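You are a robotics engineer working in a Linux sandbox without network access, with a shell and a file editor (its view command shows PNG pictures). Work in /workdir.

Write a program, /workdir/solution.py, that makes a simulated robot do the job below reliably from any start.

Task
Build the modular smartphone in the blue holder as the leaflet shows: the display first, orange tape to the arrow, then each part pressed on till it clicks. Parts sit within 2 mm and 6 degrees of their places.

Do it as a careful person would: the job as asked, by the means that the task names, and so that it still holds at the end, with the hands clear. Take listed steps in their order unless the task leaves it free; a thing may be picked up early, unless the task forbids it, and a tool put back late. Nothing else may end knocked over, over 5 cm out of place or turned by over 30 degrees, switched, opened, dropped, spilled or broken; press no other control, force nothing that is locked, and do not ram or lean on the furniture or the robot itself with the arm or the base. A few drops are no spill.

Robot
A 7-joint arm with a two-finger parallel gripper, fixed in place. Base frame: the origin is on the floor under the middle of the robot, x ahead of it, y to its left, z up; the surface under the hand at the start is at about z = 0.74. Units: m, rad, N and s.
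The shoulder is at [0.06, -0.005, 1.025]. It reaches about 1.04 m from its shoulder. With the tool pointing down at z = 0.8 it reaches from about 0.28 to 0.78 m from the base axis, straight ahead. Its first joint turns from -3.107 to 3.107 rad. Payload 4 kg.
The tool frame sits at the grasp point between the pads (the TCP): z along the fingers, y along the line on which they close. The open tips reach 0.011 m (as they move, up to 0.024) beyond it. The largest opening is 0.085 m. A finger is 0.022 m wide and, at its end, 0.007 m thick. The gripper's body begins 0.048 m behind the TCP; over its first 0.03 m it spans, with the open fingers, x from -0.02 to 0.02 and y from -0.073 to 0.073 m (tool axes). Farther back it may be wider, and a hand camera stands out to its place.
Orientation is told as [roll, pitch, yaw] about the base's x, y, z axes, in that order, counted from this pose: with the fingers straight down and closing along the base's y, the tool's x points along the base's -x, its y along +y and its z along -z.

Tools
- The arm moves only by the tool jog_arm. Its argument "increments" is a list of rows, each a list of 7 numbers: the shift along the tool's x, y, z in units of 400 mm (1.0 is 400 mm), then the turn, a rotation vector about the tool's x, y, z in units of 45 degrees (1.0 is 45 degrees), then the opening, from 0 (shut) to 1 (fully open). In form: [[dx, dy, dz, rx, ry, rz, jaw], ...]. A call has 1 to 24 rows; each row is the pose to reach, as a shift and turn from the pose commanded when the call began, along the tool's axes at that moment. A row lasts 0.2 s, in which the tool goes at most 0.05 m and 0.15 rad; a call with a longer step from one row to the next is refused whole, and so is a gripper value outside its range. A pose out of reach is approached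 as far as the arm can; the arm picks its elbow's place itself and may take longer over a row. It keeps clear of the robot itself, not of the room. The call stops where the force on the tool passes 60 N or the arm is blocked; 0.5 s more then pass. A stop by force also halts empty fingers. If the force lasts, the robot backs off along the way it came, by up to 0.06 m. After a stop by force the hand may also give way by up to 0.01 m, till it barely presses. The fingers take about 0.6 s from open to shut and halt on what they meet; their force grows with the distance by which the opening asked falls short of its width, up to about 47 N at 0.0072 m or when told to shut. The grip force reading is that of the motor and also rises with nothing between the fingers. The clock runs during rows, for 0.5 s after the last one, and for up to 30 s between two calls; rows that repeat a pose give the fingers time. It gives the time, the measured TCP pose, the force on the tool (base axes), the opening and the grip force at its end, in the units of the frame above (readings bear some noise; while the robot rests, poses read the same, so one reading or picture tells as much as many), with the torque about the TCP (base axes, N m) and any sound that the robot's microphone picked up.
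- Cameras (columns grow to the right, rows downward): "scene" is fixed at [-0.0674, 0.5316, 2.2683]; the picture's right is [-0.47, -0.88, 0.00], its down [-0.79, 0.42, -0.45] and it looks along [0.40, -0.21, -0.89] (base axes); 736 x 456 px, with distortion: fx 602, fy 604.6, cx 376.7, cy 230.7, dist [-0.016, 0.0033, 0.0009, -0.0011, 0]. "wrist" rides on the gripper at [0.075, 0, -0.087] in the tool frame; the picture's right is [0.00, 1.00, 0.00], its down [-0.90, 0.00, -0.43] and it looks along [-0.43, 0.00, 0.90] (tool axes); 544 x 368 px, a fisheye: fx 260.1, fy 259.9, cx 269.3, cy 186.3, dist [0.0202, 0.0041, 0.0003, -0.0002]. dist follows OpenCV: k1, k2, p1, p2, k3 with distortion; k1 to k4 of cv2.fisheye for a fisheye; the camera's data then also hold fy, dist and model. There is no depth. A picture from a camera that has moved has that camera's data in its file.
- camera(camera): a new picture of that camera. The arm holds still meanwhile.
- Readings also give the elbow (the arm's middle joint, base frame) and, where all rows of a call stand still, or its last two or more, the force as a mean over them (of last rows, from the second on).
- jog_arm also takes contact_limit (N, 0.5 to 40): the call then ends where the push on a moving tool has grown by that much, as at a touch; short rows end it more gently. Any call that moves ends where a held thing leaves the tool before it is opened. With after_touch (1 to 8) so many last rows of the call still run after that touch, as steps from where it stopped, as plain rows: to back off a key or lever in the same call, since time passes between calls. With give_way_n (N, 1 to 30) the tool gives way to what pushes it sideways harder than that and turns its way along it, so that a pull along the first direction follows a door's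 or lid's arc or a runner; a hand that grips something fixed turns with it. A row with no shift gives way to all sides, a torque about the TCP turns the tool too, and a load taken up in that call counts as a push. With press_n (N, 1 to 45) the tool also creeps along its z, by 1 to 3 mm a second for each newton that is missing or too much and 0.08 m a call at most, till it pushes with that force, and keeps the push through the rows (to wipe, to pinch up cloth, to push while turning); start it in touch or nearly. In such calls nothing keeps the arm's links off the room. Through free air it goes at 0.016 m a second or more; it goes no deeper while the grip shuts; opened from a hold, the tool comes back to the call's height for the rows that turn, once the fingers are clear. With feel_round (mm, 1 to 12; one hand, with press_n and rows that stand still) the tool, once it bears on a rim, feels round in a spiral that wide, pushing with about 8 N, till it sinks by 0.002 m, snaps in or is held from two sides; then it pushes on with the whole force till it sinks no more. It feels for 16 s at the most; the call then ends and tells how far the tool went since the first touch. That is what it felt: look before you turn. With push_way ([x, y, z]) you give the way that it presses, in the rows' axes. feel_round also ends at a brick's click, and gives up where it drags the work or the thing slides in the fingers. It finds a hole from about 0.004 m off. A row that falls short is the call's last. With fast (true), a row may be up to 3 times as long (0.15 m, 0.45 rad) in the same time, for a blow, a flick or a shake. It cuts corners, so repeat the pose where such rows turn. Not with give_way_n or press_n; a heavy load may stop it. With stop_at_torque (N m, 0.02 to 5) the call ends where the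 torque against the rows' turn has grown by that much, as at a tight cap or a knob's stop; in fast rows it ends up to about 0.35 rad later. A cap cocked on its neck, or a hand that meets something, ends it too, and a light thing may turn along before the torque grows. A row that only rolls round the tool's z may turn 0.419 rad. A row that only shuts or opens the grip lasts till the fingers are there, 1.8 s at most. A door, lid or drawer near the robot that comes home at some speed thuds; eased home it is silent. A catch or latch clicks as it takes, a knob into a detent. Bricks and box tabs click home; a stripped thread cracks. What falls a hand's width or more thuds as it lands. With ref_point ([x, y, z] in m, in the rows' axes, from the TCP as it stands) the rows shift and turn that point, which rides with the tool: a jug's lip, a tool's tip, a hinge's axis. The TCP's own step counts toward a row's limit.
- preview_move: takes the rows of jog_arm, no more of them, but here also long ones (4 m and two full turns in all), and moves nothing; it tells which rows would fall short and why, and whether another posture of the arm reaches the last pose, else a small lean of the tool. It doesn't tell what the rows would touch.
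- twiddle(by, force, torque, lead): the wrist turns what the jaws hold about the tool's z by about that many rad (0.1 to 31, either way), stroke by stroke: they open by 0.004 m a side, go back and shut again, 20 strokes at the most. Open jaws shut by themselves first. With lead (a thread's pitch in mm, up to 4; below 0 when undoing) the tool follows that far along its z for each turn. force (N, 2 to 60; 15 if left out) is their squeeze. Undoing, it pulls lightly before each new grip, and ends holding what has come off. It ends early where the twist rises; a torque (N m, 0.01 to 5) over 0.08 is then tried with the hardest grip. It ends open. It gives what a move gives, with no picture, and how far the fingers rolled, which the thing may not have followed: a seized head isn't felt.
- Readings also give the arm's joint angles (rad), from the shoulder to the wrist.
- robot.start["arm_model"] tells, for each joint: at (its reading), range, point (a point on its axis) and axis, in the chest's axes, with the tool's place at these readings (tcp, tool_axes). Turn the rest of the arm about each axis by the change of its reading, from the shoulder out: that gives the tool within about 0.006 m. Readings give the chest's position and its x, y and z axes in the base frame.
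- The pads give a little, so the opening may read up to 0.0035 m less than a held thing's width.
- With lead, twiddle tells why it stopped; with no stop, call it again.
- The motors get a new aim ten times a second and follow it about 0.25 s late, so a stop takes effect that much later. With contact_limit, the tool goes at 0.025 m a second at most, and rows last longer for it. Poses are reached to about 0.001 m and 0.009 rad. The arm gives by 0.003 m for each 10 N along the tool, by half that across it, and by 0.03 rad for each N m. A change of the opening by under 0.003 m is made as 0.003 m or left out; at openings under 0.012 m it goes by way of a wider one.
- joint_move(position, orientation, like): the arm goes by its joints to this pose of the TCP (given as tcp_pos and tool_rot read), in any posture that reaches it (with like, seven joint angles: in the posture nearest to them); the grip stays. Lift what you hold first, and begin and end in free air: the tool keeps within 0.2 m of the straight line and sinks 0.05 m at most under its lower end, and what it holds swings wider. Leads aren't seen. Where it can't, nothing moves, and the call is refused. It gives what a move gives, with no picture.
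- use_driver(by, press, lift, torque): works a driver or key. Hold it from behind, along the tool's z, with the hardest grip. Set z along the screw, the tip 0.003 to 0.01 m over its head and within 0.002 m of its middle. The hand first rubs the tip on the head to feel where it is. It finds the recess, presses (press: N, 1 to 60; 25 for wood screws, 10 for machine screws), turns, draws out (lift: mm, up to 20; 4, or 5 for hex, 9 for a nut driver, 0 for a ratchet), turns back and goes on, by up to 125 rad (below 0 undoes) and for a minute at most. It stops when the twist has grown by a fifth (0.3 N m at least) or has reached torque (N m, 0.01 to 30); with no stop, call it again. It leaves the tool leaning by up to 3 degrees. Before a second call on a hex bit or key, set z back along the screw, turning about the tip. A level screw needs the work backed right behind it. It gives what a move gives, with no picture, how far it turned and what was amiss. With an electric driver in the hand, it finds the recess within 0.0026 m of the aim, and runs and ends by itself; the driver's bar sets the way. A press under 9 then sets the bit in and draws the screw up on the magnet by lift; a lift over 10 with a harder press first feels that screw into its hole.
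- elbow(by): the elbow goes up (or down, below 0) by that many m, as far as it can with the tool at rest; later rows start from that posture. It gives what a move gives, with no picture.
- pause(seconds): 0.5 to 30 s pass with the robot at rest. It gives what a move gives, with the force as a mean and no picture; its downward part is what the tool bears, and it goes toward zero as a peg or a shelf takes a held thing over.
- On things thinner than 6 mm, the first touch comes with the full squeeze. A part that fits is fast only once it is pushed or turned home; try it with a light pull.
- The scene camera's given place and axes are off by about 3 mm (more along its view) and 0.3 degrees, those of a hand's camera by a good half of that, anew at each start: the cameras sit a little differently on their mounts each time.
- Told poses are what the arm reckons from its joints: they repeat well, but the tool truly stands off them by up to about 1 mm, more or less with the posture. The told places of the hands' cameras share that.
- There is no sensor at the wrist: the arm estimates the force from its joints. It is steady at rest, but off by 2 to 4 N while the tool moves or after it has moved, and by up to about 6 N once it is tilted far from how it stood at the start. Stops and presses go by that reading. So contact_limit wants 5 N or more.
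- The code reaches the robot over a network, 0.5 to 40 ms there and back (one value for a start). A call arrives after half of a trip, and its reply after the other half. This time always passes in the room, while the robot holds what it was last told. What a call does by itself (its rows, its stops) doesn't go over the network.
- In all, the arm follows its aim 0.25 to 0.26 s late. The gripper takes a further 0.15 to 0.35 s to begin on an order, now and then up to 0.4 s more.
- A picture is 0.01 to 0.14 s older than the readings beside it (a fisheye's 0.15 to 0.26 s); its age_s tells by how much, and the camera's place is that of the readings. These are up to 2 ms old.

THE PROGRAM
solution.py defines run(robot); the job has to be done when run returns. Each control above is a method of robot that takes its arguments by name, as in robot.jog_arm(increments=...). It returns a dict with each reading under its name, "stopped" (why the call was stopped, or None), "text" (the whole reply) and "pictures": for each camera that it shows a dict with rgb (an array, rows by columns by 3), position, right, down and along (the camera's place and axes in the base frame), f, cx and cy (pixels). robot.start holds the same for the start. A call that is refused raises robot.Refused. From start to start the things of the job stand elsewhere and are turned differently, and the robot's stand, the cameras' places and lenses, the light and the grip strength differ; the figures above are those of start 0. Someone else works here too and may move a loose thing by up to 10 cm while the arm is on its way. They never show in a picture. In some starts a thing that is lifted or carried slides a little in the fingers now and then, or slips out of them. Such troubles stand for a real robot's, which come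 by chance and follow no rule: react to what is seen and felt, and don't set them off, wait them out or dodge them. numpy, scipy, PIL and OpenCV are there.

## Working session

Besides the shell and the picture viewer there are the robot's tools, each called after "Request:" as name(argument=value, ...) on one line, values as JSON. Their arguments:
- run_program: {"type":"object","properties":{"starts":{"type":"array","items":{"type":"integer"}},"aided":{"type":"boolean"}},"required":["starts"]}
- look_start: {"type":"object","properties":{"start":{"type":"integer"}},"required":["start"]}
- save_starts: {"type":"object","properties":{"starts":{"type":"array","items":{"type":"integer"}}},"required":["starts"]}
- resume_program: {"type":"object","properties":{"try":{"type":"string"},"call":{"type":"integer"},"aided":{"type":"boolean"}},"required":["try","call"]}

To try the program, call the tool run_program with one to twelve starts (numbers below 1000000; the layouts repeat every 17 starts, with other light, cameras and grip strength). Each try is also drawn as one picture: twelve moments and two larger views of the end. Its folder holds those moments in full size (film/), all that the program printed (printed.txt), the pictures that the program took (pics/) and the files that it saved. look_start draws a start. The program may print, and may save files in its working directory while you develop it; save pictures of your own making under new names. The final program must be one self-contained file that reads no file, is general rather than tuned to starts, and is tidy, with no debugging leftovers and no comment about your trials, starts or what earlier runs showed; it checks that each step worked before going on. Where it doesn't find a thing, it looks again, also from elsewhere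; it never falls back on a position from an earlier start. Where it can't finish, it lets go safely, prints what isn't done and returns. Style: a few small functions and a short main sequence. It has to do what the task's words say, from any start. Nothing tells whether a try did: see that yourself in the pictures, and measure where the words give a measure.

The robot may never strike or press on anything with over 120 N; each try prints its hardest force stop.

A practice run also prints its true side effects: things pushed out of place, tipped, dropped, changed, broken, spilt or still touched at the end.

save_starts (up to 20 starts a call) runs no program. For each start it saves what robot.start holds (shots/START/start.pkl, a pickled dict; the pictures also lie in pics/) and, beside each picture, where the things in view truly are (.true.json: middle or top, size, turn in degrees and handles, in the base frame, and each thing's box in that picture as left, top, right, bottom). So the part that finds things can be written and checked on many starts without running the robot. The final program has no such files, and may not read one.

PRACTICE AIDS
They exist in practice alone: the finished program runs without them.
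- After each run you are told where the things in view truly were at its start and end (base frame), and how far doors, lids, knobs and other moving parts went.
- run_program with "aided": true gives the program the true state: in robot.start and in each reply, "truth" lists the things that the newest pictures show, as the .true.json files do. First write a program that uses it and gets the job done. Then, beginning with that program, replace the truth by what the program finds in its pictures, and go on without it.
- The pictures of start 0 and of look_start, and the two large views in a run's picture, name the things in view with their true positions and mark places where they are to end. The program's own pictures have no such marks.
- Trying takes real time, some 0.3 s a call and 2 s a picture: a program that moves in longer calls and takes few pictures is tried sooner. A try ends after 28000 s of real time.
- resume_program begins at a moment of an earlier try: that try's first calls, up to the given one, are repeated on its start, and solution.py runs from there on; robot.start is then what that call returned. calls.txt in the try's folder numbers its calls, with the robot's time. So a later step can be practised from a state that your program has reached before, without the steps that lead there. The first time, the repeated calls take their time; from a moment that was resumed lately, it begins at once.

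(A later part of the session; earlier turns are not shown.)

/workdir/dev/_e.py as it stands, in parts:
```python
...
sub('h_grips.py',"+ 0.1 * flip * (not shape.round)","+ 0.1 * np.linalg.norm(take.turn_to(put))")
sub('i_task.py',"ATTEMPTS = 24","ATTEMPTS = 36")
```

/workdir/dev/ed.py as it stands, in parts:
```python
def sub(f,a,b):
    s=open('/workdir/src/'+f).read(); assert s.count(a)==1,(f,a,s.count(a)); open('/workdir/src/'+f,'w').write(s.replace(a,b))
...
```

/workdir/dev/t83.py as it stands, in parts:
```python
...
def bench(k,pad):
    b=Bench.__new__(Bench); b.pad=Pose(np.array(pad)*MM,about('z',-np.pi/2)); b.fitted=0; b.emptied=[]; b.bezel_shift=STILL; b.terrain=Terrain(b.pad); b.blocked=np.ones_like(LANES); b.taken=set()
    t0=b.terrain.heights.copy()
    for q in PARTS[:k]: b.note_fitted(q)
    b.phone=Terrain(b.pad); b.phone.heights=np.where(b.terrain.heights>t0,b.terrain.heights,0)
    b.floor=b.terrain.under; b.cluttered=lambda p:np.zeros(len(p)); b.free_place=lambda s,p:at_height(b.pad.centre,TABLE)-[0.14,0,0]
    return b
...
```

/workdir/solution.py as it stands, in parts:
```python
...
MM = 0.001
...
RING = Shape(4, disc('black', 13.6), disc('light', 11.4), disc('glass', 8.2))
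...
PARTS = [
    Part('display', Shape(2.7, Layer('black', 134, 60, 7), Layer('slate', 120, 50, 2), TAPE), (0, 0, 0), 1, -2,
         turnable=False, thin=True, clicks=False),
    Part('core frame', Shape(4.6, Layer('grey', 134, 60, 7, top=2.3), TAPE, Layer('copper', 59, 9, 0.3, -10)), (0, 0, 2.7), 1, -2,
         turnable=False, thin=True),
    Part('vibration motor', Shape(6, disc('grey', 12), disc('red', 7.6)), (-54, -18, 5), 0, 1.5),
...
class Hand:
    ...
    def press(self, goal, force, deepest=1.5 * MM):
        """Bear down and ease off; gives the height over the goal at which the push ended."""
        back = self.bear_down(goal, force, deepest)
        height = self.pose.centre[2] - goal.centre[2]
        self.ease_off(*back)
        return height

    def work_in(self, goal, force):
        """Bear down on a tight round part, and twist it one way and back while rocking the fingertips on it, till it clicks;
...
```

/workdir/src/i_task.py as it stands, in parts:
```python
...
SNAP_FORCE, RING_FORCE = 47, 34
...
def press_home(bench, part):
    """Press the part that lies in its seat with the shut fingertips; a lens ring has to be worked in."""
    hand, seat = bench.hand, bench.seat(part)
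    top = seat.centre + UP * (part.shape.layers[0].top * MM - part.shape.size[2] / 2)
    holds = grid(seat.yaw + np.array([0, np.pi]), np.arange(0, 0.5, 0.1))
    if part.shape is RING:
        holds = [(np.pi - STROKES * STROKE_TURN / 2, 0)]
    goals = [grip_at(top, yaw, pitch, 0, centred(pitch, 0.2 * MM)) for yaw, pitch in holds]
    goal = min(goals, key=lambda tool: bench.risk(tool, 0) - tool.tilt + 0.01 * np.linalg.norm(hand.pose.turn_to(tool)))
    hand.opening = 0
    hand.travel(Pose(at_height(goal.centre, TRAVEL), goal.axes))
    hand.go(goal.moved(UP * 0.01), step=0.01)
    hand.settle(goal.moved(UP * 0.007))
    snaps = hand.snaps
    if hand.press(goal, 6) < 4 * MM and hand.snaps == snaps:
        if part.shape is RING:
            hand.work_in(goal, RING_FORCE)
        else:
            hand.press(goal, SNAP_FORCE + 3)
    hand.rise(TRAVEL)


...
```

```bash
cd /workdir && cut -c1-190 runs/072_start204/trace.txt | head -110
```

```text
== first lens ring #0 t=1125
    rival_mark 0.00
   inspect #0 at [702. 140. 776.] -> 0.69 [701.8 140.  777.6] y14.1 t0 err [-0.2  0.   0.6] y22.1 (tilt 0)
   measure_bezel [0.1 0.4 0. ]
    press F6 -> 0.4 | [0.5 -0.2 0.7]2 [0.2 -0.2 0.6]3 [0.1 -0.2 0.4]5 [0.2 -0.1 0.9]0
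     #30 install/press_home/work_in t=1156  pop [702.1 139.6 801.5] [1.4, -0.7, 31.7]
     #34 install/press_home/work_in t=1164  snap [702.3 139.6 800.8] [0.5, -0.6, 35.0]
     press F26 -> -1.1 | [0.6 0.2 -1. ]25 [0.6 0.2 -1.1]27 [0.5 0.2 -1.1]29 [0.6 0.2 -0.6]2
    work_in strokes 2 snaps 1 | [-0.  0. -0.8]35 [0.3 -0.1 -1.3]35 [(-2.0, 0, 0.776)]
     press F6 -> -1.1 | [-0.2 -0.4 -1. ]3 [-0.2 -0.3 -1.1]5 [-0.2 -0.3 -1.1]6 [-0.5 -0.1 -0.9]0
     press F50 -> -1.5 | [0.3 0.2 -1.2]9 [0.3 0.1 -1.4]15 [0.3 0.1 -1.5]19 [0.4 0.1 -1. ]2
     press F6 -> 2.9 | [0.5 0.2 3.2]3 [0.5 -0.1 3. ]5 [0.4 -0.2 2.9]6 [0.1 -0.3 3.3]2
     #94 mend/press_home/press t=1225 stopped in row 2: the arm was blocked (hand on something outside); the commanded pose is now the measured one  [694.2 139.1 801.4] [-1.4, -0.4, 5.1]
     press F50 -> 3.3 | [-0.  0.  2.2]43 [-0.1 0.  2.2]46 [-0.1 0.  2.2]47 [0.3 -0.2 3.3]5
     press F6 -> -1.1 | [-0.1 -0.3 -1. ]3 [-0.2 -0.3 -1.1]5 [-0.2 -0.3 -1.1]6 [-0.3 -0.3 -0.9]0
     #116 mend/press_home/press t=1245  snap [684.8 194.6 793.6] [-1.8, -0.9, 24.8]
     press F50 -> -1.5 | [0.1 -0.2 -1.4]19 [-0.1 -0.2 -1.5]24 [-0. -0.2 -1.5]24 [0.1 -0.1 -0.7]0
   unwind #137
  survey 
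== second lens ring #154 t=1288
    rival_mark 0.00
   inspect #154 at [507.  45. 745.] -> 0.59 [506.3  43.9 742.8] y-2.6 t0 err [ 0.3 -0.1  0.8] y15.4 (tilt 0)
   plan [506, 44, 765]@[0, 189] -> [686, 140, 799]@[0, 180] w14 
    press F5 -> -1.1 | [0.4 0.1 -1. ]1 [0.4 -0. -1.1]3 [0.3 0.1 -1.1]5 [0.2 -0. -1. ]1
   take True e [ 0.1 -0.  -1.1] w 13.1 F 28
   carry True w 13.1 F 29
    press F5 -> 0.3 | [0.3 -0.1 0.5]1 [0.4 -0.1 0.4]4 [0.4 -0.1 0.3]7 [0. 0. 0.6]0
    rival_mark 0.00
   inspect #194 at [686. 140. 776.] -> 0.73 [685.8 140.1 777.8] y178.9 t0 err [-0.2  0.1  0.8] y25.9 (tilt 0)
   measure_bezel [0.5 0.6 0. ]
    press F6 -> 0.4 | [-0.  0.2 2.3]0 [-0.5 -0.3 0.6]1 [-0.3 -0.2 0.4]4 [-0.2 -0.2 0.5]2
     #218 install/press_home/work_in t=1363  pop [686.3 139.6 802.1] [-1.8, -0.4, 25.4]
    work_in strokes 42 snaps 2 | [-0.2 -0.2 -0.4]38 [-0. -0.3 -0.4]38 [0.2 -0.5 -0.4]37 [0.3 -0.3 -0.6]38 [0.3 0.1 -0.5]37 [0.2 0.3 -0.5]38 [0.2 0.2 -0.5]37 [(-24.0, 0, 0.777)]
     press F6 -> -1.3 | [0.5 -0.5 -1.1]1 [0.5 -0.4 -1.2]3 [0.4 -0.4 -1.3]5 [0.1 -0.3 -1.2]2
     #289 mend/press_home/press t=1515  snap [685.3 194.7 793.7] [-1.2, -2.1, 22.1]
     press F50 -> -1.5 | [0.1 -0. -1.5]17 [0.3 -0. -1.5]22 [0.3 -0. -1.5]22 [0.2 0.1 -1.1]1
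    rival_mark 0.00
   inspect #292 at [686. 140. 778.] -> 0.71 [685.5 140.6 777.7] y0.9 t0 err [-0.5  0.6  0.7] y24.9 (tilt 0)
   measure_bezel [0.3 0.8 0. ]
   plan [682, 140, 800]@[0, 189] -> [682, 141, 798]@[0, 180] w14 
   take True e [ 0.2 -0.3 -0.4] w 13.7 F 27
   carry True w 13.7 F 27
    press F5 -> 1.1 | [0.3 -0.2 1.1]1 [0.4 -0.1 1.1]3 [0.4 0. 1.1]5 [-0.  0.4 1.5]-1
    rival_mark 0.00
   inspect #331 at [686. 141. 776.] -> 0.74 [685.8 140.7 777.6] y99.1 t0 err [-0.2  0.7  0.6] y-50.9 (tilt 0)
   measure_bezel [0.4 0.7 0. ]
    press F6 -> 0.5 | [0.1 0.1 0.7]2 [0. -0.  0.6]3 [0.1 0.1 0.5]6 [0. -0.  0.9]0
     #363 install/press_home/work_in t=1590  pop [686.5 139.9 801.8] [-1.1, -0.8, 26.6]
    work_in strokes 42 snaps 3 | [0.3 -0.2 -0.6]37 [0.4 -0.2 -0.6]36 [0.5 -0.3 -0.6]35 [0.4 -0.2 -0.6]37 [0.4 -0. -0.6]36 [0.4 0.4 -0.6]37 [0.2 0.3 -0.6]36 [(-27.0, 0, 0.777)]
     press F6 -> -1.0 | [0.3 -0.2 -0.9]2 [0.2 -0.2 -0.9]3 [0.2 -0.2 -1. ]5 [0.1 -0. -0.8]0
     press F50 -> -1.6 | [0.2 -0. -1. ]5 [0.3 -0. -1.2]10 [0.1 -0. -1.6]15 [0.3 0.1 -1.2]1
     press F6 -> -0.7 | [-0.2 0.2 -0.2]2 [0.1 0.4 -0.5]4 [0.1 0.3 -0.7]7 [0.1 0.4 -0.1]1
     #481 mend/press_home/work_in t=1828 stopped in row 10: the force on the tool passed its limit at 60 N (the readings are from after the stop); the commanded pose is now the measured one 
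     work_in strokes 21 snaps 3 | [0.6 0.3 -1.4]36 [0.8 1.5 -1.3]35 [-0.3 2. -1.5]36 [0.9 0.4 -0.3]1 [(80.0, 0, 0.776)]
     press F6 -> 4.3 | [0.6 0.2 4.4]3 [-0.3 -0.  4.5]4 [-0.2 -0.  4.3]5 [-0.4 -0.  4.7]0
     press F6 -> -1.3 | [0.3 0.8 -1.2]3 [-0.  0.7 -1.3]5 [-0.2 0.7 -1.3]6 [-0.5 -0.6 -0.8]0
     press F50 -> -1.6 | [0.7 -0.4 -1.4]5 [0.5 -0.4 -1.6]9 [0.7 -0.3 -1.3]1
    rival_mark 0.00
   inspect #509 at [686. 141. 778.] -> 0.61 [686.7 143.2 777.5] y133.5 t0 err [-0.3  0.2  0.5] y-67.5 (tilt 0)
   measure_bezel [0.3 0.6 0. ]
   plan [681, 142, 800]@[0, 189] -> [680, 140, 798]@[0, 180] w14 
   take True e [-0.5 -1.6 -0.4] w 13.7 F 27
   carry True w 13.7 F 28
    press F5 -> 1.4 | [0.6 -0.2 1.4]2 [0.5 -0.4 1.4]3 [0.5 -0.4 1.4]5 [0.2 -0.6 1.6]0
    rival_mark 0.00
   inspect #550 at [686. 140. 776.] -> 0.73 [685.9 139.8 777.7] y-178.7 t0 err [-0.1  0.8  0.7] y-10.7 (tilt 0)
   measure_bezel [0.1 0.5 0. ]
    press F6 -> 0.5 | [0.4 0.1 0.6]3 [0.1 0.2 0.5]4 [-0.2 0.1 0.5]6 [-0.5 0.1 0.9]0
    work_in strokes 42 snaps 3 | [0.6 -0. -0.6]35 [0.8 0.4 -0.7]36 [0.7 0.4 -0.7]35 [-0.3 0.9 -0.4]36 [-0.4 1.3 -0.4]38 [-0.5 0.9 -0.4]37 [-0.6 1.1 -0.4]38 [(-142.0, 1, 0.777)]
     press F6 -> -1.2 | [-0.2 0.3 -1. ]1 [-0.2 0.4 -1.1]4 [-0.2 0.4 -1.2]7 [-0.1 0.4 -1. ]2
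     press F50 -> -1.5 | [-0.  0.4 -1.2]7 [-0.2 0.4 -1.3]12 [-0.3 0.4 -1.5]17 [-0.  0.4 -1. ]4
     press F6 -> -0.9 | [0.5 0.6 -0.6]3 [0.3 0.5 -0.6]5 [0.5 0.2 -0.9]7 [-0.2 0.3 -0.1]1
     #673 mend/press_home/work_in t=2114  snap [703.2 140.7 800.7] [2.1, 0.4, 36.2]
      press F26 -> -1.5 | [0.9 1.1 -1.4]23 [0.9 1. -1.4]25 [0.9 1. -1.5]26 [1.2 1.1 -0.5]3
     work_in strokes 3 snaps 4 | [0.3 0.4 -1.5]37 [1.2 1. -1.5]36 [(92.0, 0, 0.776)]
    rival_mark 0.00
   inspect #684 at [686. 140. 778.] -> 0.72 [685.6 139.9 776.5] y-17.5 t0 err [-0.4  0.9  0.5] y-55.5 (tilt 0)
   measure_bezel [-0.1  0.2  0. ]
   plan [684, 140, 799]@[0, 189] -> [684, 140, 798]@[0, 180] w14 
   take True e [0.1 0.1 0. ] w 13.7 F 32
   carry True w 13.7 F 31
    press F5 -> 2.2 | [-0.1 0.3 2.7]0 [-0.1 0.3 2.6]3 [-0.4 0.3 2.2]4 [-0.2 0.3 2.4]0
    rival_mark 0.00
   inspect #719 at [686. 140. 776.] -> 0.72 [685.5 140.  778. ] y91.5 t0 err [-0.5 -0.  -0. ] y62.5 (tilt 3)
   measure_bezel [-0.1  0.3  0. ]
    press F6 -> 1.2 | [0.4 0.1 1.4]2 [0.1 -0.1 1.3]3 [0.1 -0.1 1.2]5 [-0.1 -0.1 1.6]1
    work_in strokes 42 snaps 4 | [-0.6 -0.4 0.4]36 [-1. -0.7 -1. ]33 [-0.2 -2.8 -1.2]34 [-0.9 -2.6 -1. ]36 [-3.1 -1.2 -1.4]35 [-4.7 1.2 -1.4]36 [-4.6 1.6 -1.4]37 [(-174.0, 1, 0.776)]
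    rival_mark 0.00
   inspect #793 at [686. 140. 778.] -> 0.65 [685.8 143.3 776.8] y-159.4 t0 err [-0.2  0.3  0.8] y14.6 (tilt 1)
   measure_bezel [0.1 1.1 0. ]
   plan [682, 143, 799]@[0, 189] -> [682, 141, 798]@[0, 180] w14 
   take True e [ 0.2  0.2 -0.4] w 13.7 F 32
   carry True w 13.7 F 32
    press F5 -> 2.8 | [-0. -0.7 4.2]-1 [-0.2 -0.1 3.1]1 [-0.3 -0.1 2.8]4 [-0.1 -0.1 2.9]2
    rival_mark 0.00
   inspect #821 at [686. 141. 776.] -> 0.61 [685.2 137.8 778.2] y88.7 t0 err [0.2 0.8 0.2] y89.7 (tilt 3)
   measure_bezel [-0.6 -0.6  0. ]
    press F6 -> 1.1 | [0.1 -0.4 1.3]4 [0. -0.3 1.2]5 [0. -0.3 1.1]7 [0.1 -0.2 1.5]0
    work_in strokes 42 snaps 4 | [-0.1 -0.4 0.5]35 [-0.7 -1.8 0.4]36 [0. -2.5 0.4]37 [-0.8 -1.8 0.7]35 [-2.1 0.6 0.3]35 [-2.3 1.9 0.2]35 [-2.3 2.1 0.2]36 [(168.0, 3, 0.778)]
    rival_mark 0.00
   inspect #897 at [685. 138. 778.] -> 0.63 [688.4 139.9 778.2] y-179.9 t0 err [-0.6 -0.1  0.2] y12.1 (tilt 3)
   measure_bezel [ 1.2 -0.   0. ]
   plan [682, 139, 800]@[0, 189] -> [681, 140, 798]@[0, 180] w14 
   take True e [-0.1 -0.3 -0.1] w 13.7 F 26
   carry True w 13.7 F 26
    press F5 -> 1.9 | [0.1 -0.  2.2]0 [0.1 -0.  2. ]2 [0.2 -0.  1.9]3 [-0.2 0.2 2.3]-1
    rival_mark 0.00
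   inspect #934 at [687. 140. 776.] -> 0.71 [686.7 139.9 778.3] y87.1 t0 err [-0.3  0.9  0.3] y-70.9 (tilt 3)
   measure_bezel [ 0.1 -0.6  0. ]
    press F6 -> 1.4 | [0.2 0.4 1.6]2 [0.1 0.4 1.5]4 [-0.1 0.3 1.4]6 [0.1 0.4 1.6]2
```

```bash
cd /workdir && export OMP_NUM_THREADS=1 && python3 - <<'EOF'
import sys; sys.path.insert(0,'dev')
from ed import *
sub('i_task.py','''    """Press the part that lies in its seat with the shut fingertips; a lens ring has to be worked in."""''','''    """Press the part that lies in its seat with the shut fingertips; a new lens ring has to be worked in."""''')
sub('i_task.py','''        if part.shape is RING:
            hand.work_in(goal, RING_FORCE)
        else:
            hand.press(goal, SNAP_FORCE + 3)
''','''        if part.shape is RING and part is PARTS[bench.fitted]:
            hand.work_in(goal, RING_FORCE)
        else:
            hand.press(goal, SNAP_FORCE + 3, deepest=3 * MM)
''')
EOF
./mk.sh final; cp -r src src_v11; cp solution.py data/final_v11.py; md5sum solution.py; awk 'length>130' solution.py | wc -l; diff data/final_v10.py solution.py; for d in runs/067* runs/068*; do echo $d $(stat -c '%y' $d/solution.py | cut -c12-19) $(stat -c '%y' $d/calls.txt | cut -c12-19) $(ls -tr --time-style=full-iso -l $d/pics | sed -n '2p;$p' | awk '{print substr($7,1,8)}') $(wc -l < $d/calls.txt); done
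```

```text
1468 solution.py
4fda889642fa7598eddf9231050969c2  solution.py
0
1350c1350
<     """Press the part that lies in its seat with the shut fingertips; a lens ring has to be worked in."""
---
>     """Press the part that lies in its seat with the shut fingertips; a new lens ring has to be worked in."""
1364c1364
<         if part.shape is RING:
---
>         if part.shape is RING and part is PARTS[bench.fitted]:
1367c1367
<             hand.press(goal, SNAP_FORCE + 3)
---
>             hand.press(goal, SNAP_FORCE + 3, deepest=3 * MM)
1417a1418,1428
> def mend(bench, clicks):
>     """Press what may have popped out, till so many parts are in: the two parts fitted last, and before and after them the
>     phone's middle, as a push on its end can lever it open. False if a click is still missing."""
>     fitted = PARTS[1:bench.fitted][::-1]
>     middle = [part for part in fitted if abs(part.seat[0]) < 15][:1]
>     for part in middle + fitted[:2] + middle:
>         if bench.hand.clicks < clicks:
>             press_home(bench, part)
>     return bench.hand.clicks >= clicks
> 
> 
1420c1431
<     pressed, and set in anew if that fails. If something is heard to pop out, the parts before it are pressed again too."""
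---
>     pressed, and set in anew if that fails; but whatever has been heard to pop out is pressed back first."""
1422c1433
<     clicks, pops = hand.clicks, hand.pops
---
>     wanted, mended = hand.clicks + 1, hand.pops
1431,1434c1442,1446
<         for loose in PARTS[bench.fitted:0:-1][:3 if hand.pops > pops else 1] if pressed else []:
<             if hand.clicks <= clicks:
<                 press_home(bench, loose)
<         if hand.clicks > clicks:
---
>         if pressed:
>             press_home(bench, part)
>             if mend(bench, min(hand.snaps - mended, wanted)):
>                 mended = hand.pops
>         if hand.clicks >= wanted:
runs/067_start189 01:45:24 00:00:00 00:00:00 00:00:00 1095
runs/067_start190 01:45:13 00:00:00 00:00:00 00:00:00 1773
runs/067_start191 01:45:24 00:00:00 00:00:00 00:00:00 1135
runs/067_start192 01:45:24 00:00:00 00:00:00 00:00:00 1108
runs/067_start193 01:45:13 00:00:00 00:00:00 00:00:00 1824
runs/067_start194 01:45:14 00:00:00 00:00:00 00:00:00 1052
runs/067_start195 01:45:13 00:00:00 00:00:00 00:00:00 1048
runs/067_start196 01:45:23 00:00:00 00:00:00 00:00:00 1170
runs/068_start197 02:44:20 00:00:00 00:00:00 00:00:00 1096
runs/068_start198 02:44:20 00:00:00 00:00:00 00:00:00 1230
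runs/068_start199 02:44:28 00:00:00 00:00:00 00:00:00 1011
runs/068_start200 02:44:09 00:00:00 00:00:00 00:00:00 1378
runs/068_start201 02:44:10 00:00:00 00:00:00 00:00:00 1098
runs/068_start202 02:44:10 00:00:00 00:00:00 00:00:00 1281
runs/068_start203 02:44:20 00:00:00 00:00:00 00:00:00 1622
runs/068_start204 02:44:18 00:00:00 00:00:00 00:00:00 4350
runs/068_start205 02:44:10 00:00:00 00:00:00 00:00:00 1776
```

Request:
run_program(starts=[206,207,208,209,210,211,212,213,214,215], aided=false)

```text
start 206: the program ran to its end; ended at 1444 s after 1160 calls; force stops 1, the hardest at 60 N; side effects: none; picture: runs/073_start206/film.png
truly, at the start (base frame, m): display module middle [0.557, 0.301, 0.753], turned -90.0 degrees; core frame middle [0.652, 0.3, 0.754], turned -90.0 degrees; speaker module middle [0.527, -0.106, 0.755], turned -90.0 degrees; charging port module middle [0.526, -0.158, 0.755], turned -90.0 degrees; vibration motor middle [0.526, -0.21, 0.755], turned -90.0 degrees; module bracket middle [0.701, -0.263, 0.754], turned -90.0 degrees; logic board middle [0.556, 0.187, 0.753], turned -90.0 degrees; processor shield middle [0.526, -0.262, 0.754], turned -90.0 degrees; sim holder middle [0.581, -0.158, 0.754], turned -90.0 degrees; wide camera middle [0.581, -0.21, 0.754], turned -90.0 degrees; zoom camera middle [0.581, -0.262, 0.754], turned -90.0 degrees; earpiece module middle [0.637, -0.106, 0.754], turned -90.0 degrees; slim battery middle [0.651, 0.186, 0.755], turned -90.0 degrees; charging coil middle [0.746, 0.186, 0.754], turned -90.0 degrees; teal back shell middle [0.747, 0.3, 0.755], turned -90.0 degrees; camera bezel middle [0.701, -0.185, 0.754], turned -90.0 degrees
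truly, at the end (base frame, m): display module middle [0.685, 0.045, 0.757], turned -90.0 degrees; core frame middle [0.685, 0.045, 0.761], turned -90.0 degrees; teal back shell middle [0.685, 0.045, 0.766], turned -90.0 degrees; camera bezel middle [0.694, -0.01, 0.773], turned -90.0 degrees; lens ring middle [0.686, -0.01, 0.776], turned 0.0 degrees; lens ring middle [0.702, -0.01, 0.776], turned -43.0 degrees; module parts board middle [0.621, -0.184, 0.748], turned -90.0 degrees; phone leaflet middle [0.932, 0.109, 0.873], turned -91.0 degrees; housing parts board middle [0.651, 0.26, 0.749], turned -90.0 degrees; spares board middle [0.66, -0.425, 0.749], turned -90.0 degrees

start 207: the program ran to its end; ended at 1494 s after 1158 calls; force stops 0; side effects: none; picture: runs/073_start207/film.png
truly, at the start (base frame, m): display module middle [0.475, 0.335, 0.753], turned -87.0 degrees; core frame middle [0.569, 0.34, 0.754], turned -87.0 degrees; speaker module middle [0.48, -0.057, 0.755], turned -89.0 degrees; charging port module middle [0.48, -0.109, 0.755], turned -89.0 degrees; module bracket middle [0.657, -0.21, 0.754], turned -89.0 degrees; logic board middle [0.481, 0.221, 0.753], turned -87.0 degrees; processor shield middle [0.482, -0.213, 0.754], turned -89.0 degrees; sim holder middle [0.535, -0.108, 0.754], turned -89.0 degrees; earpiece module middle [0.59, -0.055, 0.754], turned -89.0 degrees; slim battery middle [0.576, 0.226, 0.755], turned -87.0 degrees; charging coil middle [0.671, 0.232, 0.754], turned -87.0 degrees; teal back shell middle [0.664, 0.346, 0.755], turned -87.0 degrees; camera bezel middle [0.656, -0.132, 0.754], turned -89.0 degrees; lens ring middle [0.448, 0.06, 0.742], turned 125.0 degrees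; lens ring middle [0.515, -0.082, 0.747], turned 110.0 degrees; cracked display middle [0.46, -0.435, 0.754], turned -90.0 degrees
truly, at the end (base frame, m): display module middle [0.585, 0.095, 0.757], turned -90.0 degrees; core frame middle [0.585, 0.095, 0.761], turned -90.0 degrees; teal back shell middle [0.585, 0.095, 0.766], turned -90.0 degrees; camera bezel middle [0.594, 0.04, 0.773], turned -90.0 degrees; lens ring middle [0.586, 0.04, 0.776], turned 130.0 degrees; lens ring middle [0.602, 0.04, 0.776], turned 90.0 degrees; module parts board middle [0.576, -0.135, 0.748], turned -89.0 degrees; phone leaflet middle [0.838, 0.109, 0.873], turned -91.0 degrees; housing parts board middle [0.572, 0.3, 0.749], turned -87.0 degrees; spares board middle [0.56, -0.375, 0.749], turned -90.0 degrees

start 208: the program ran to its end; ended at 1541 s after 1166 calls; force stops 0; side effects: none; picture: runs/073_start208/film.png
truly, at the start (base frame, m): display module middle [0.508, 0.395, 0.753], turned -92.0 degrees; core frame middle [0.603, 0.392, 0.754], turned -92.0 degrees; speaker module middle [0.542, -0.007, 0.755], turned -88.0 degrees; charging port module middle [0.543, -0.059, 0.755], turned -88.0 degrees; vibration motor middle [0.544, -0.111, 0.755], turned -88.0 degrees; module bracket middle [0.721, -0.158, 0.754], turned -88.0 degrees; logic board middle [0.505, 0.281, 0.753], turned -92.0 degrees; processor shield middle [0.546, -0.163, 0.754], turned -88.0 degrees; radio shield middle [0.597, -0.005, 0.754], turned -88.0 degrees; sim holder middle [0.598, -0.057, 0.754], turned -88.0 degrees; wide camera middle [0.599, -0.109, 0.754], turned -88.0 degrees; zoom camera middle [0.601, -0.161, 0.754], turned -88.0 degrees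; earpiece module middle [0.652, -0.004, 0.754], turned -88.0 degrees; slim battery middle [0.6, 0.278, 0.755], turned -92.0 degrees; charging coil middle [0.695, 0.275, 0.754], turned -92.0 degrees; teal back shell middle [0.698, 0.389, 0.755], turned -92.0 degrees
truly, at the end (base frame, m): display module middle [0.635, 0.145, 0.757], turned -90.0 degrees; core frame middle [0.635, 0.145, 0.761], turned -90.0 degrees; teal back shell middle [0.635, 0.145, 0.766], turned -90.0 degrees; camera bezel middle [0.644, 0.09, 0.773], turned -90.0 degrees; lens ring middle [0.636, 0.09, 0.776], turned -1.0 degrees; lens ring middle [0.652, 0.09, 0.776], turned -176.0 degrees; module parts board middle [0.639, -0.082, 0.748], turned -88.0 degrees; phone leaflet middle [0.886, 0.185, 0.873], turned -92.0 degrees; housing parts board middle [0.602, 0.352, 0.749], turned -92.0 degrees; spares board middle [0.61, -0.325, 0.749], turned -90.0 degrees

start 209: the program ran to its end; ended at 1689 s after 1408 calls; force stops 0; side effects: none; picture: runs/073_start209/film.png
truly, at the start (base frame, m): display module middle [0.512, 0.296, 0.753], turned -92.0 degrees; core frame middle [0.607, 0.293, 0.754], turned -92.0 degrees; speaker module middle [0.47, -0.115, 0.755], turned -82.0 degrees; charging port module middle [0.478, -0.166, 0.755], turned -82.0 degrees; vibration motor middle [0.485, -0.218, 0.755], turned -82.0 degrees; module bracket middle [0.666, -0.245, 0.754], turned -82.0 degrees; logic board middle [0.509, 0.182, 0.753], turned -92.0 degrees; processor shield middle [0.492, -0.269, 0.754], turned -82.0 degrees; radio shield middle [0.525, -0.107, 0.754], turned -82.0 degrees; sim holder middle [0.532, -0.159, 0.754], turned -82.0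 degrees; wide camera middle [0.54, -0.21, 0.754], turned -82.0 degrees; zoom camera middle [0.547, -0.262, 0.754], turned -82.0 degrees; earpiece module middle [0.579, -0.099, 0.754], turned -82.0 degrees; slim battery middle [0.604, 0.18, 0.755], turned -92.0 degrees; charging coil middle [0.699, 0.177, 0.754], turned -92.0 degrees; teal back shell middle [0.702, 0.291, 0.755], turned -92.0 degrees
truly, at the end (base frame, m): display module middle [0.635, 0.045, 0.757], turned -90.0 degrees; core frame middle [0.635, 0.045, 0.761], turned -90.0 degrees; teal back shell middle [0.635, 0.045, 0.766], turned -90.0 degrees; camera bezel middle [0.644, -0.01, 0.773], turned -90.0 degrees; lens ring middle [0.636, -0.01, 0.776], turned 179.0 degrees; lens ring middle [0.652, -0.01, 0.776], turned 44.0 degrees; module parts board middle [0.575, -0.179, 0.748], turned -82.0 degrees; phone leaflet middle [0.891, 0.056, 0.873], turned -91.0 degrees; housing parts board middle [0.608, 0.253, 0.749], turned -91.0 degrees; spares board middle [0.61, -0.425, 0.749], turned -90.0 degrees

start 210: the program ran to its end; ended at 1313 s after 1041 calls; force stops 0; side effects: none; picture: runs/073_start210/film.png
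truly, at the start (base frame, m): display module middle [0.534, 0.496, 0.753], turned -91.0 degrees; core frame middle [0.629, 0.494, 0.754], turned -91.0 degrees; speaker module middle [0.542, 0.113, 0.755], turned -89.0 degrees; charging port module middle [0.543, 0.061, 0.755], turned -89.0 degrees; module bracket middle [0.719, -0.041, 0.754], turned -89.0 degrees; logic board middle [0.532, 0.382, 0.753], turned -91.0 degrees; processor shield middle [0.544, -0.043, 0.754], turned -89.0 degrees; sim holder middle [0.598, 0.062, 0.754], turned -89.0 degrees; wide camera middle [0.598, 0.01, 0.754], turned -89.0 degrees; zoom camera middle [0.599, -0.042, 0.754], turned -89.0 degrees; earpiece module middle [0.652, 0.114, 0.754], turned -89.0 degrees; slim battery middle [0.627, 0.38, 0.755], turned -91.0 degrees; charging coil middle [0.722, 0.378, 0.754], turned -91.0 degrees; teal back shell middle [0.724, 0.492, 0.755], turned -91.0 degrees; camera bezel middle [0.718, 0.037, 0.754], turned -89.0 degrees; lens ring middle [0.513, 0.167, 0.742], turned -95.0 degrees
truly, at the end (base frame, m): display module middle [0.685, 0.245, 0.757], turned -90.0 degrees; core frame middle [0.685, 0.245, 0.761], turned -90.0 degrees; teal back shell middle [0.685, 0.245, 0.766], turned -90.0 degrees; camera bezel middle [0.694, 0.19, 0.773], turned -90.0 degrees; lens ring middle [0.702, 0.19, 0.776], turned -88.0 degrees; lens ring middle [0.686, 0.19, 0.776], turned 43.0 degrees; module parts board middle [0.638, 0.036, 0.748], turned -89.0 degrees; phone leaflet middle [0.908, 0.236, 0.873], turned -95.0 degrees; housing parts board middle [0.628, 0.454, 0.749], turned -91.0 degrees; spares board middle [0.66, -0.225, 0.749], turned -90.0 degrees

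start 211: the program ran to its end; ended at 1357 s after 1115 calls; force stops 0; side effects: none; picture: runs/073_start211/film.png
truly, at the start (base frame, m): display module middle [0.478, 0.381, 0.753], turned -88.0 degrees; core frame middle [0.573, 0.385, 0.754], turned -88.0 degrees; speaker module middle [0.487, -0.005, 0.755], turned -90.0 degrees; charging port module middle [0.487, -0.057, 0.755], turned -90.0 degrees; vibration motor middle [0.487, -0.109, 0.755], turned -90.0 degrees; module bracket middle [0.662, -0.161, 0.754], turned -90.0 degrees; logic board middle [0.483, 0.267, 0.753], turned -88.0 degrees; processor shield middle [0.487, -0.161, 0.754], turned -90.0 degrees; sim holder middle [0.542, -0.057, 0.754], turned -90.0 degrees; wide camera middle [0.542, -0.109, 0.754], turned -90.0 degrees; zoom camera middle [0.542, -0.161, 0.754], turned -90.0 degrees; earpiece module middle [0.597, -0.005, 0.754], turned -90.0 degrees; slim battery middle [0.578, 0.271, 0.755], turned -88.0 degrees; charging coil middle [0.673, 0.275, 0.754], turned -88.0 degrees; teal back shell middle [0.668, 0.389, 0.755], turned -88.0 degrees; camera bezel middle [0.662, -0.083, 0.754], turned -90.0 degrees
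truly, at the end (base frame, m): display module middle [0.585, 0.145, 0.757], turned -90.0 degrees; core frame middle [0.585, 0.145, 0.761], turned -90.0 degrees; teal back shell middle [0.585, 0.145, 0.766], turned -90.0 degrees; camera bezel middle [0.594, 0.09, 0.773], turned -90.0 degrees; lens ring middle [0.602, 0.09, 0.776], turned 0.0 degrees; lens ring middle [0.586, 0.09, 0.776], turned -48.0 degrees; module parts board middle [0.582, -0.083, 0.748], turned -90.0 degrees; phone leaflet middle [0.839, 0.145, 0.873], turned -90.0 degrees; housing parts board middle [0.575, 0.345, 0.749], turned -88.0 degrees; spares board middle [0.56, -0.325, 0.749], turned -90.0 degrees

start 212: the program ran to its end; ended at 1353 s after 1109 calls; force stops 0; side effects: none; picture: runs/073_start212/film.png
truly, at the start (base frame, m): display module middle [0.485, 0.348, 0.753], turned -92.0 degrees; core frame middle [0.58, 0.345, 0.754], turned -92.0 degrees; speaker module middle [0.453, -0.067, 0.755], turned -80.0 degrees; charging port module middle [0.462, -0.118, 0.755], turned -80.0 degrees; vibration motor middle [0.471, -0.169, 0.755], turned -80.0 degrees; module bracket middle [0.652, -0.19, 0.754], turned -80.0 degrees; logic board middle [0.482, 0.234, 0.753], turned -92.0 degrees; processor shield middle [0.48, -0.221, 0.754], turned -80.0 degrees; radio shield middle [0.507, -0.057, 0.754], turned -80.0 degrees; sim holder middle [0.516, -0.109, 0.754], turned -80.0 degrees; wide camera middle [0.525, -0.16, 0.754], turned -80.0 degrees; zoom camera middle [0.534, -0.211, 0.754], turned -80.0 degrees; earpiece module middle [0.561, -0.048, 0.754], turned -80.0 degrees; slim battery middle [0.577, 0.231, 0.755], turned -92.0 degrees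; charging coil middle [0.672, 0.229, 0.754], turned -92.0 degrees; teal back shell middle [0.675, 0.343, 0.755], turned -92.0 degrees
truly, at the end (base frame, m): display module middle [0.585, 0.095, 0.757], turned -90.0 degrees; core frame middle [0.585, 0.095, 0.761], turned -90.0 degrees; teal back shell middle [0.585, 0.095, 0.766], turned -90.0 degrees; camera bezel middle [0.594, 0.04, 0.773], turned -90.0 degrees; lens ring middle [0.586, 0.04, 0.776], turned -94.0 degrees; lens ring middle [0.602, 0.04, 0.776], turned 43.0 degrees; module parts board middle [0.56, -0.127, 0.748], turned -80.0 degrees; phone leaflet middle [0.842, 0.104, 0.873], turned -91.0 degrees; housing parts board middle [0.579, 0.305, 0.749], turned -92.0 degrees; spares board middle [0.56, -0.375, 0.749], turned -90.0 degrees

start 213: the program ran to its end; ended at 2547 s after 1900 calls; force stops 1, the hardest at 60 N; side effects: none; picture: runs/073_start213/film.png
truly, at the start (base frame, m): display module middle [0.535, 0.336, 0.753], turned -91.0 degrees; core frame middle [0.629, 0.335, 0.754], turned -91.0 degrees; speaker module middle [0.54, -0.041, 0.755], turned -83.0 degrees; charging port module middle [0.546, -0.093, 0.755], turned -83.0 degrees; vibration motor middle [0.552, -0.144, 0.755], turned -83.0 degrees; module bracket middle [0.732, -0.175, 0.754], turned -83.0 degrees; logic board middle [0.533, 0.222, 0.753], turned -91.0 degrees; processor shield middle [0.559, -0.196, 0.754], turned -83.0 degrees; radio shield middle [0.594, -0.034, 0.754], turned -83.0 degrees; sim holder middle [0.601, -0.086, 0.754], turned -83.0 degrees; wide camera middle [0.607, -0.138, 0.754], turned -83.0 degrees; zoom camera middle [0.613, -0.189,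 0.754], turned -83.0 degrees; earpiece module middle [0.649, -0.028, 0.754], turned -83.0 degrees; slim battery middle [0.628, 0.221, 0.755], turned -91.0 degrees; charging coil middle [0.723, 0.219, 0.754], turned -91.0 degrees; teal back shell middle [0.724, 0.333, 0.755], turned -91.0 degrees
truly, at the end (base frame, m): display module middle [0.685, 0.095, 0.757], turned -90.0 degrees; core frame middle [0.685, 0.095, 0.761], turned -90.0 degrees; teal back shell middle [0.685, 0.095, 0.766], turned -90.0 degrees; camera bezel middle [0.694, 0.04, 0.773], turned -90.0 degrees; lens ring middle [0.686, 0.04, 0.776], turned 5.0 degrees; lens ring middle [0.702, 0.04, 0.776], turned 43.0 degrees; module parts board middle [0.644, -0.107, 0.748], turned -83.0 degrees; phone leaflet middle [0.914, 0.141, 0.873], turned -86.0 degrees; housing parts board middle [0.629, 0.295, 0.749], turned -91.0 degrees; spares board middle [0.66, -0.375, 0.749], turned -90.0 degrees

start 214: the program ran to its end; ended at 1292 s after 1031 calls; force stops 0; side effects: none; picture: runs/073_start214/film.png
truly, at the start (base frame, m): display module middle [0.565, 0.397, 0.753], turned -90.0 degrees; core frame middle [0.66, 0.397, 0.754], turned -90.0 degrees; speaker module middle [0.539, 0.031, 0.755], turned -90.0 degrees; charging port module middle [0.54, -0.021, 0.755], turned -90.0 degrees; vibration motor middle [0.54, -0.073, 0.755], turned -90.0 degrees; module bracket middle [0.716, -0.123, 0.754], turned -90.0 degrees; logic board middle [0.565, 0.283, 0.753], turned -90.0 degrees; processor shield middle [0.541, -0.125, 0.754], turned -90.0 degrees; radio shield middle [0.594, 0.032, 0.754], turned -90.0 degrees; sim holder middle [0.595, -0.02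, 0.754], turned -90.0 degrees; wide camera middle [0.595, -0.072, 0.754], turned -90.0 degrees; zoom camera middle [0.596, -0.124, 0.754], turned -90.0 degrees; earpiece module middle [0.649, 0.032, 0.754], turned -90.0 degrees; slim battery middle [0.66, 0.283, 0.755], turned -90.0 degrees; charging coil middle [0.755, 0.283, 0.754], turned -90.0 degrees; teal back shell middle [0.755, 0.397, 0.755], turned -90.0 degrees
truly, at the end (base frame, m): display module middle [0.685, 0.145, 0.757], turned -90.0 degrees; core frame middle [0.685, 0.145, 0.761], turned -90.0 degrees; teal back shell middle [0.685, 0.145, 0.766], turned -90.0 degrees; camera bezel middle [0.694, 0.09, 0.773], turned -91.0 degrees; lens ring middle [0.702, 0.09, 0.776], turned -85.0 degrees; lens ring middle [0.686, 0.09, 0.776], turned 87.0 degrees; module parts board middle [0.635, -0.046, 0.748], turned -90.0 degrees; phone leaflet middle [0.933, 0.158, 0.873], turned -92.0 degrees; housing parts board middle [0.66, 0.357, 0.749], turned -90.0 degrees; spares board middle [0.66, -0.325, 0.749], turned -90.0 degrees

start 215: the program ran to its end; ended at 1625 s after 1231 calls; force stops 1, the hardest at 60 N; side effects: none; picture: runs/073_start215/film.png
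truly, at the start (base frame, m): display module middle [0.42, 0.447, 0.753], turned -91.0 degrees; core frame middle [0.514, 0.445, 0.754], turned -91.0 degrees; speaker module middle [0.441, 0.05, 0.755], turned -90.0 degrees; charging port module middle [0.441, -0.002, 0.755], turned -90.0 degrees; vibration motor middle [0.442, -0.054, 0.755], turned -90.0 degrees; module bracket middle [0.617, -0.105, 0.754], turned -90.0 degrees; logic board middle [0.417, 0.333, 0.753], turned -91.0 degrees; processor shield middle [0.442, -0.106, 0.754], turned -90.0 degrees; radio shield middle [0.496, 0.05, 0.754], turned -90.0 degrees; sim holder middle [0.496, -0.002, 0.754], turned -90.0 degrees; wide camera middle [0.497, -0.054, 0.754], turned -90.0 degrees; zoom camera middle [0.497, -0.106, 0.754], turned -90.0 degrees; earpiece module middle [0.551, 0.051, 0.754], turned -90.0 degrees; slim battery middle [0.512, 0.331, 0.755], turned -91.0 degrees; charging coil middle [0.607, 0.328, 0.754], turned -91.0 degrees; teal back shell middle [0.609, 0.442, 0.755], turned -91.0 degrees
truly, at the end (base frame, m): display module middle [0.535, 0.195, 0.757], turned -90.0 degrees; core frame middle [0.535, 0.195, 0.761], turned -90.0 degrees; teal back shell middle [0.535, 0.195, 0.766], turned -90.0 degrees; camera bezel middle [0.544, 0.14, 0.773], turned -89.0 degrees; lens ring middle [0.552, 0.14, 0.776], turned 5.0 degrees; lens ring middle [0.536, 0.14, 0.776], turned 179.0 degrees; module parts board middle [0.537, -0.028, 0.748], turned -90.0 degrees; phone leaflet middle [0.791, 0.174, 0.873], turned -91.0 degrees; housing parts board middle [0.514, 0.405, 0.749], turned -91.0 degrees; spares board middle [0.51, -0.275, 0.749], turned -90.0 degrees
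```

```bash
cd /workdir && export OMP_NUM_THREADS=1 && for s in 206 207 208 209 210 211 212 213 214 215; do echo "$s printed: [$(cat runs/073_start$s/printed.txt)]"; python3 dev/sheet_final.py 073_start$s; done; python3 - <<'EOF'
import cv2,numpy as np
for name,ss in (('a',(206,207,208)),('b',(209,210,211)),('c',(212,214,215)),('d',(213,))):
    ims=[]
    for s in ss:
        im=cv2.imread(f'/workdir/view/final_073_start{s}.png'); bar=np.full((26,im.shape[1],3),255,np.uint8); cv2.putText(bar,f'start {s}',(4,20),0,0.7,(0,0,0),2); ims+= [bar,im]
    cv2.imwrite(f'/workdir/view/v11_{name}.png',np.vstack(ims))
EOF
```

```text
206 printed: []
073_start206 26
207 printed: []
073_start207 25
208 printed: []
073_start208 25
209 printed: []
073_start209 36
210 printed: []
073_start210 23
211 printed: []
073_start211 22
212 printed: []
073_start212 25
213 printed: []
073_start213 60
214 printed: []
073_start214 23
215 printed: []
073_start215 25
```

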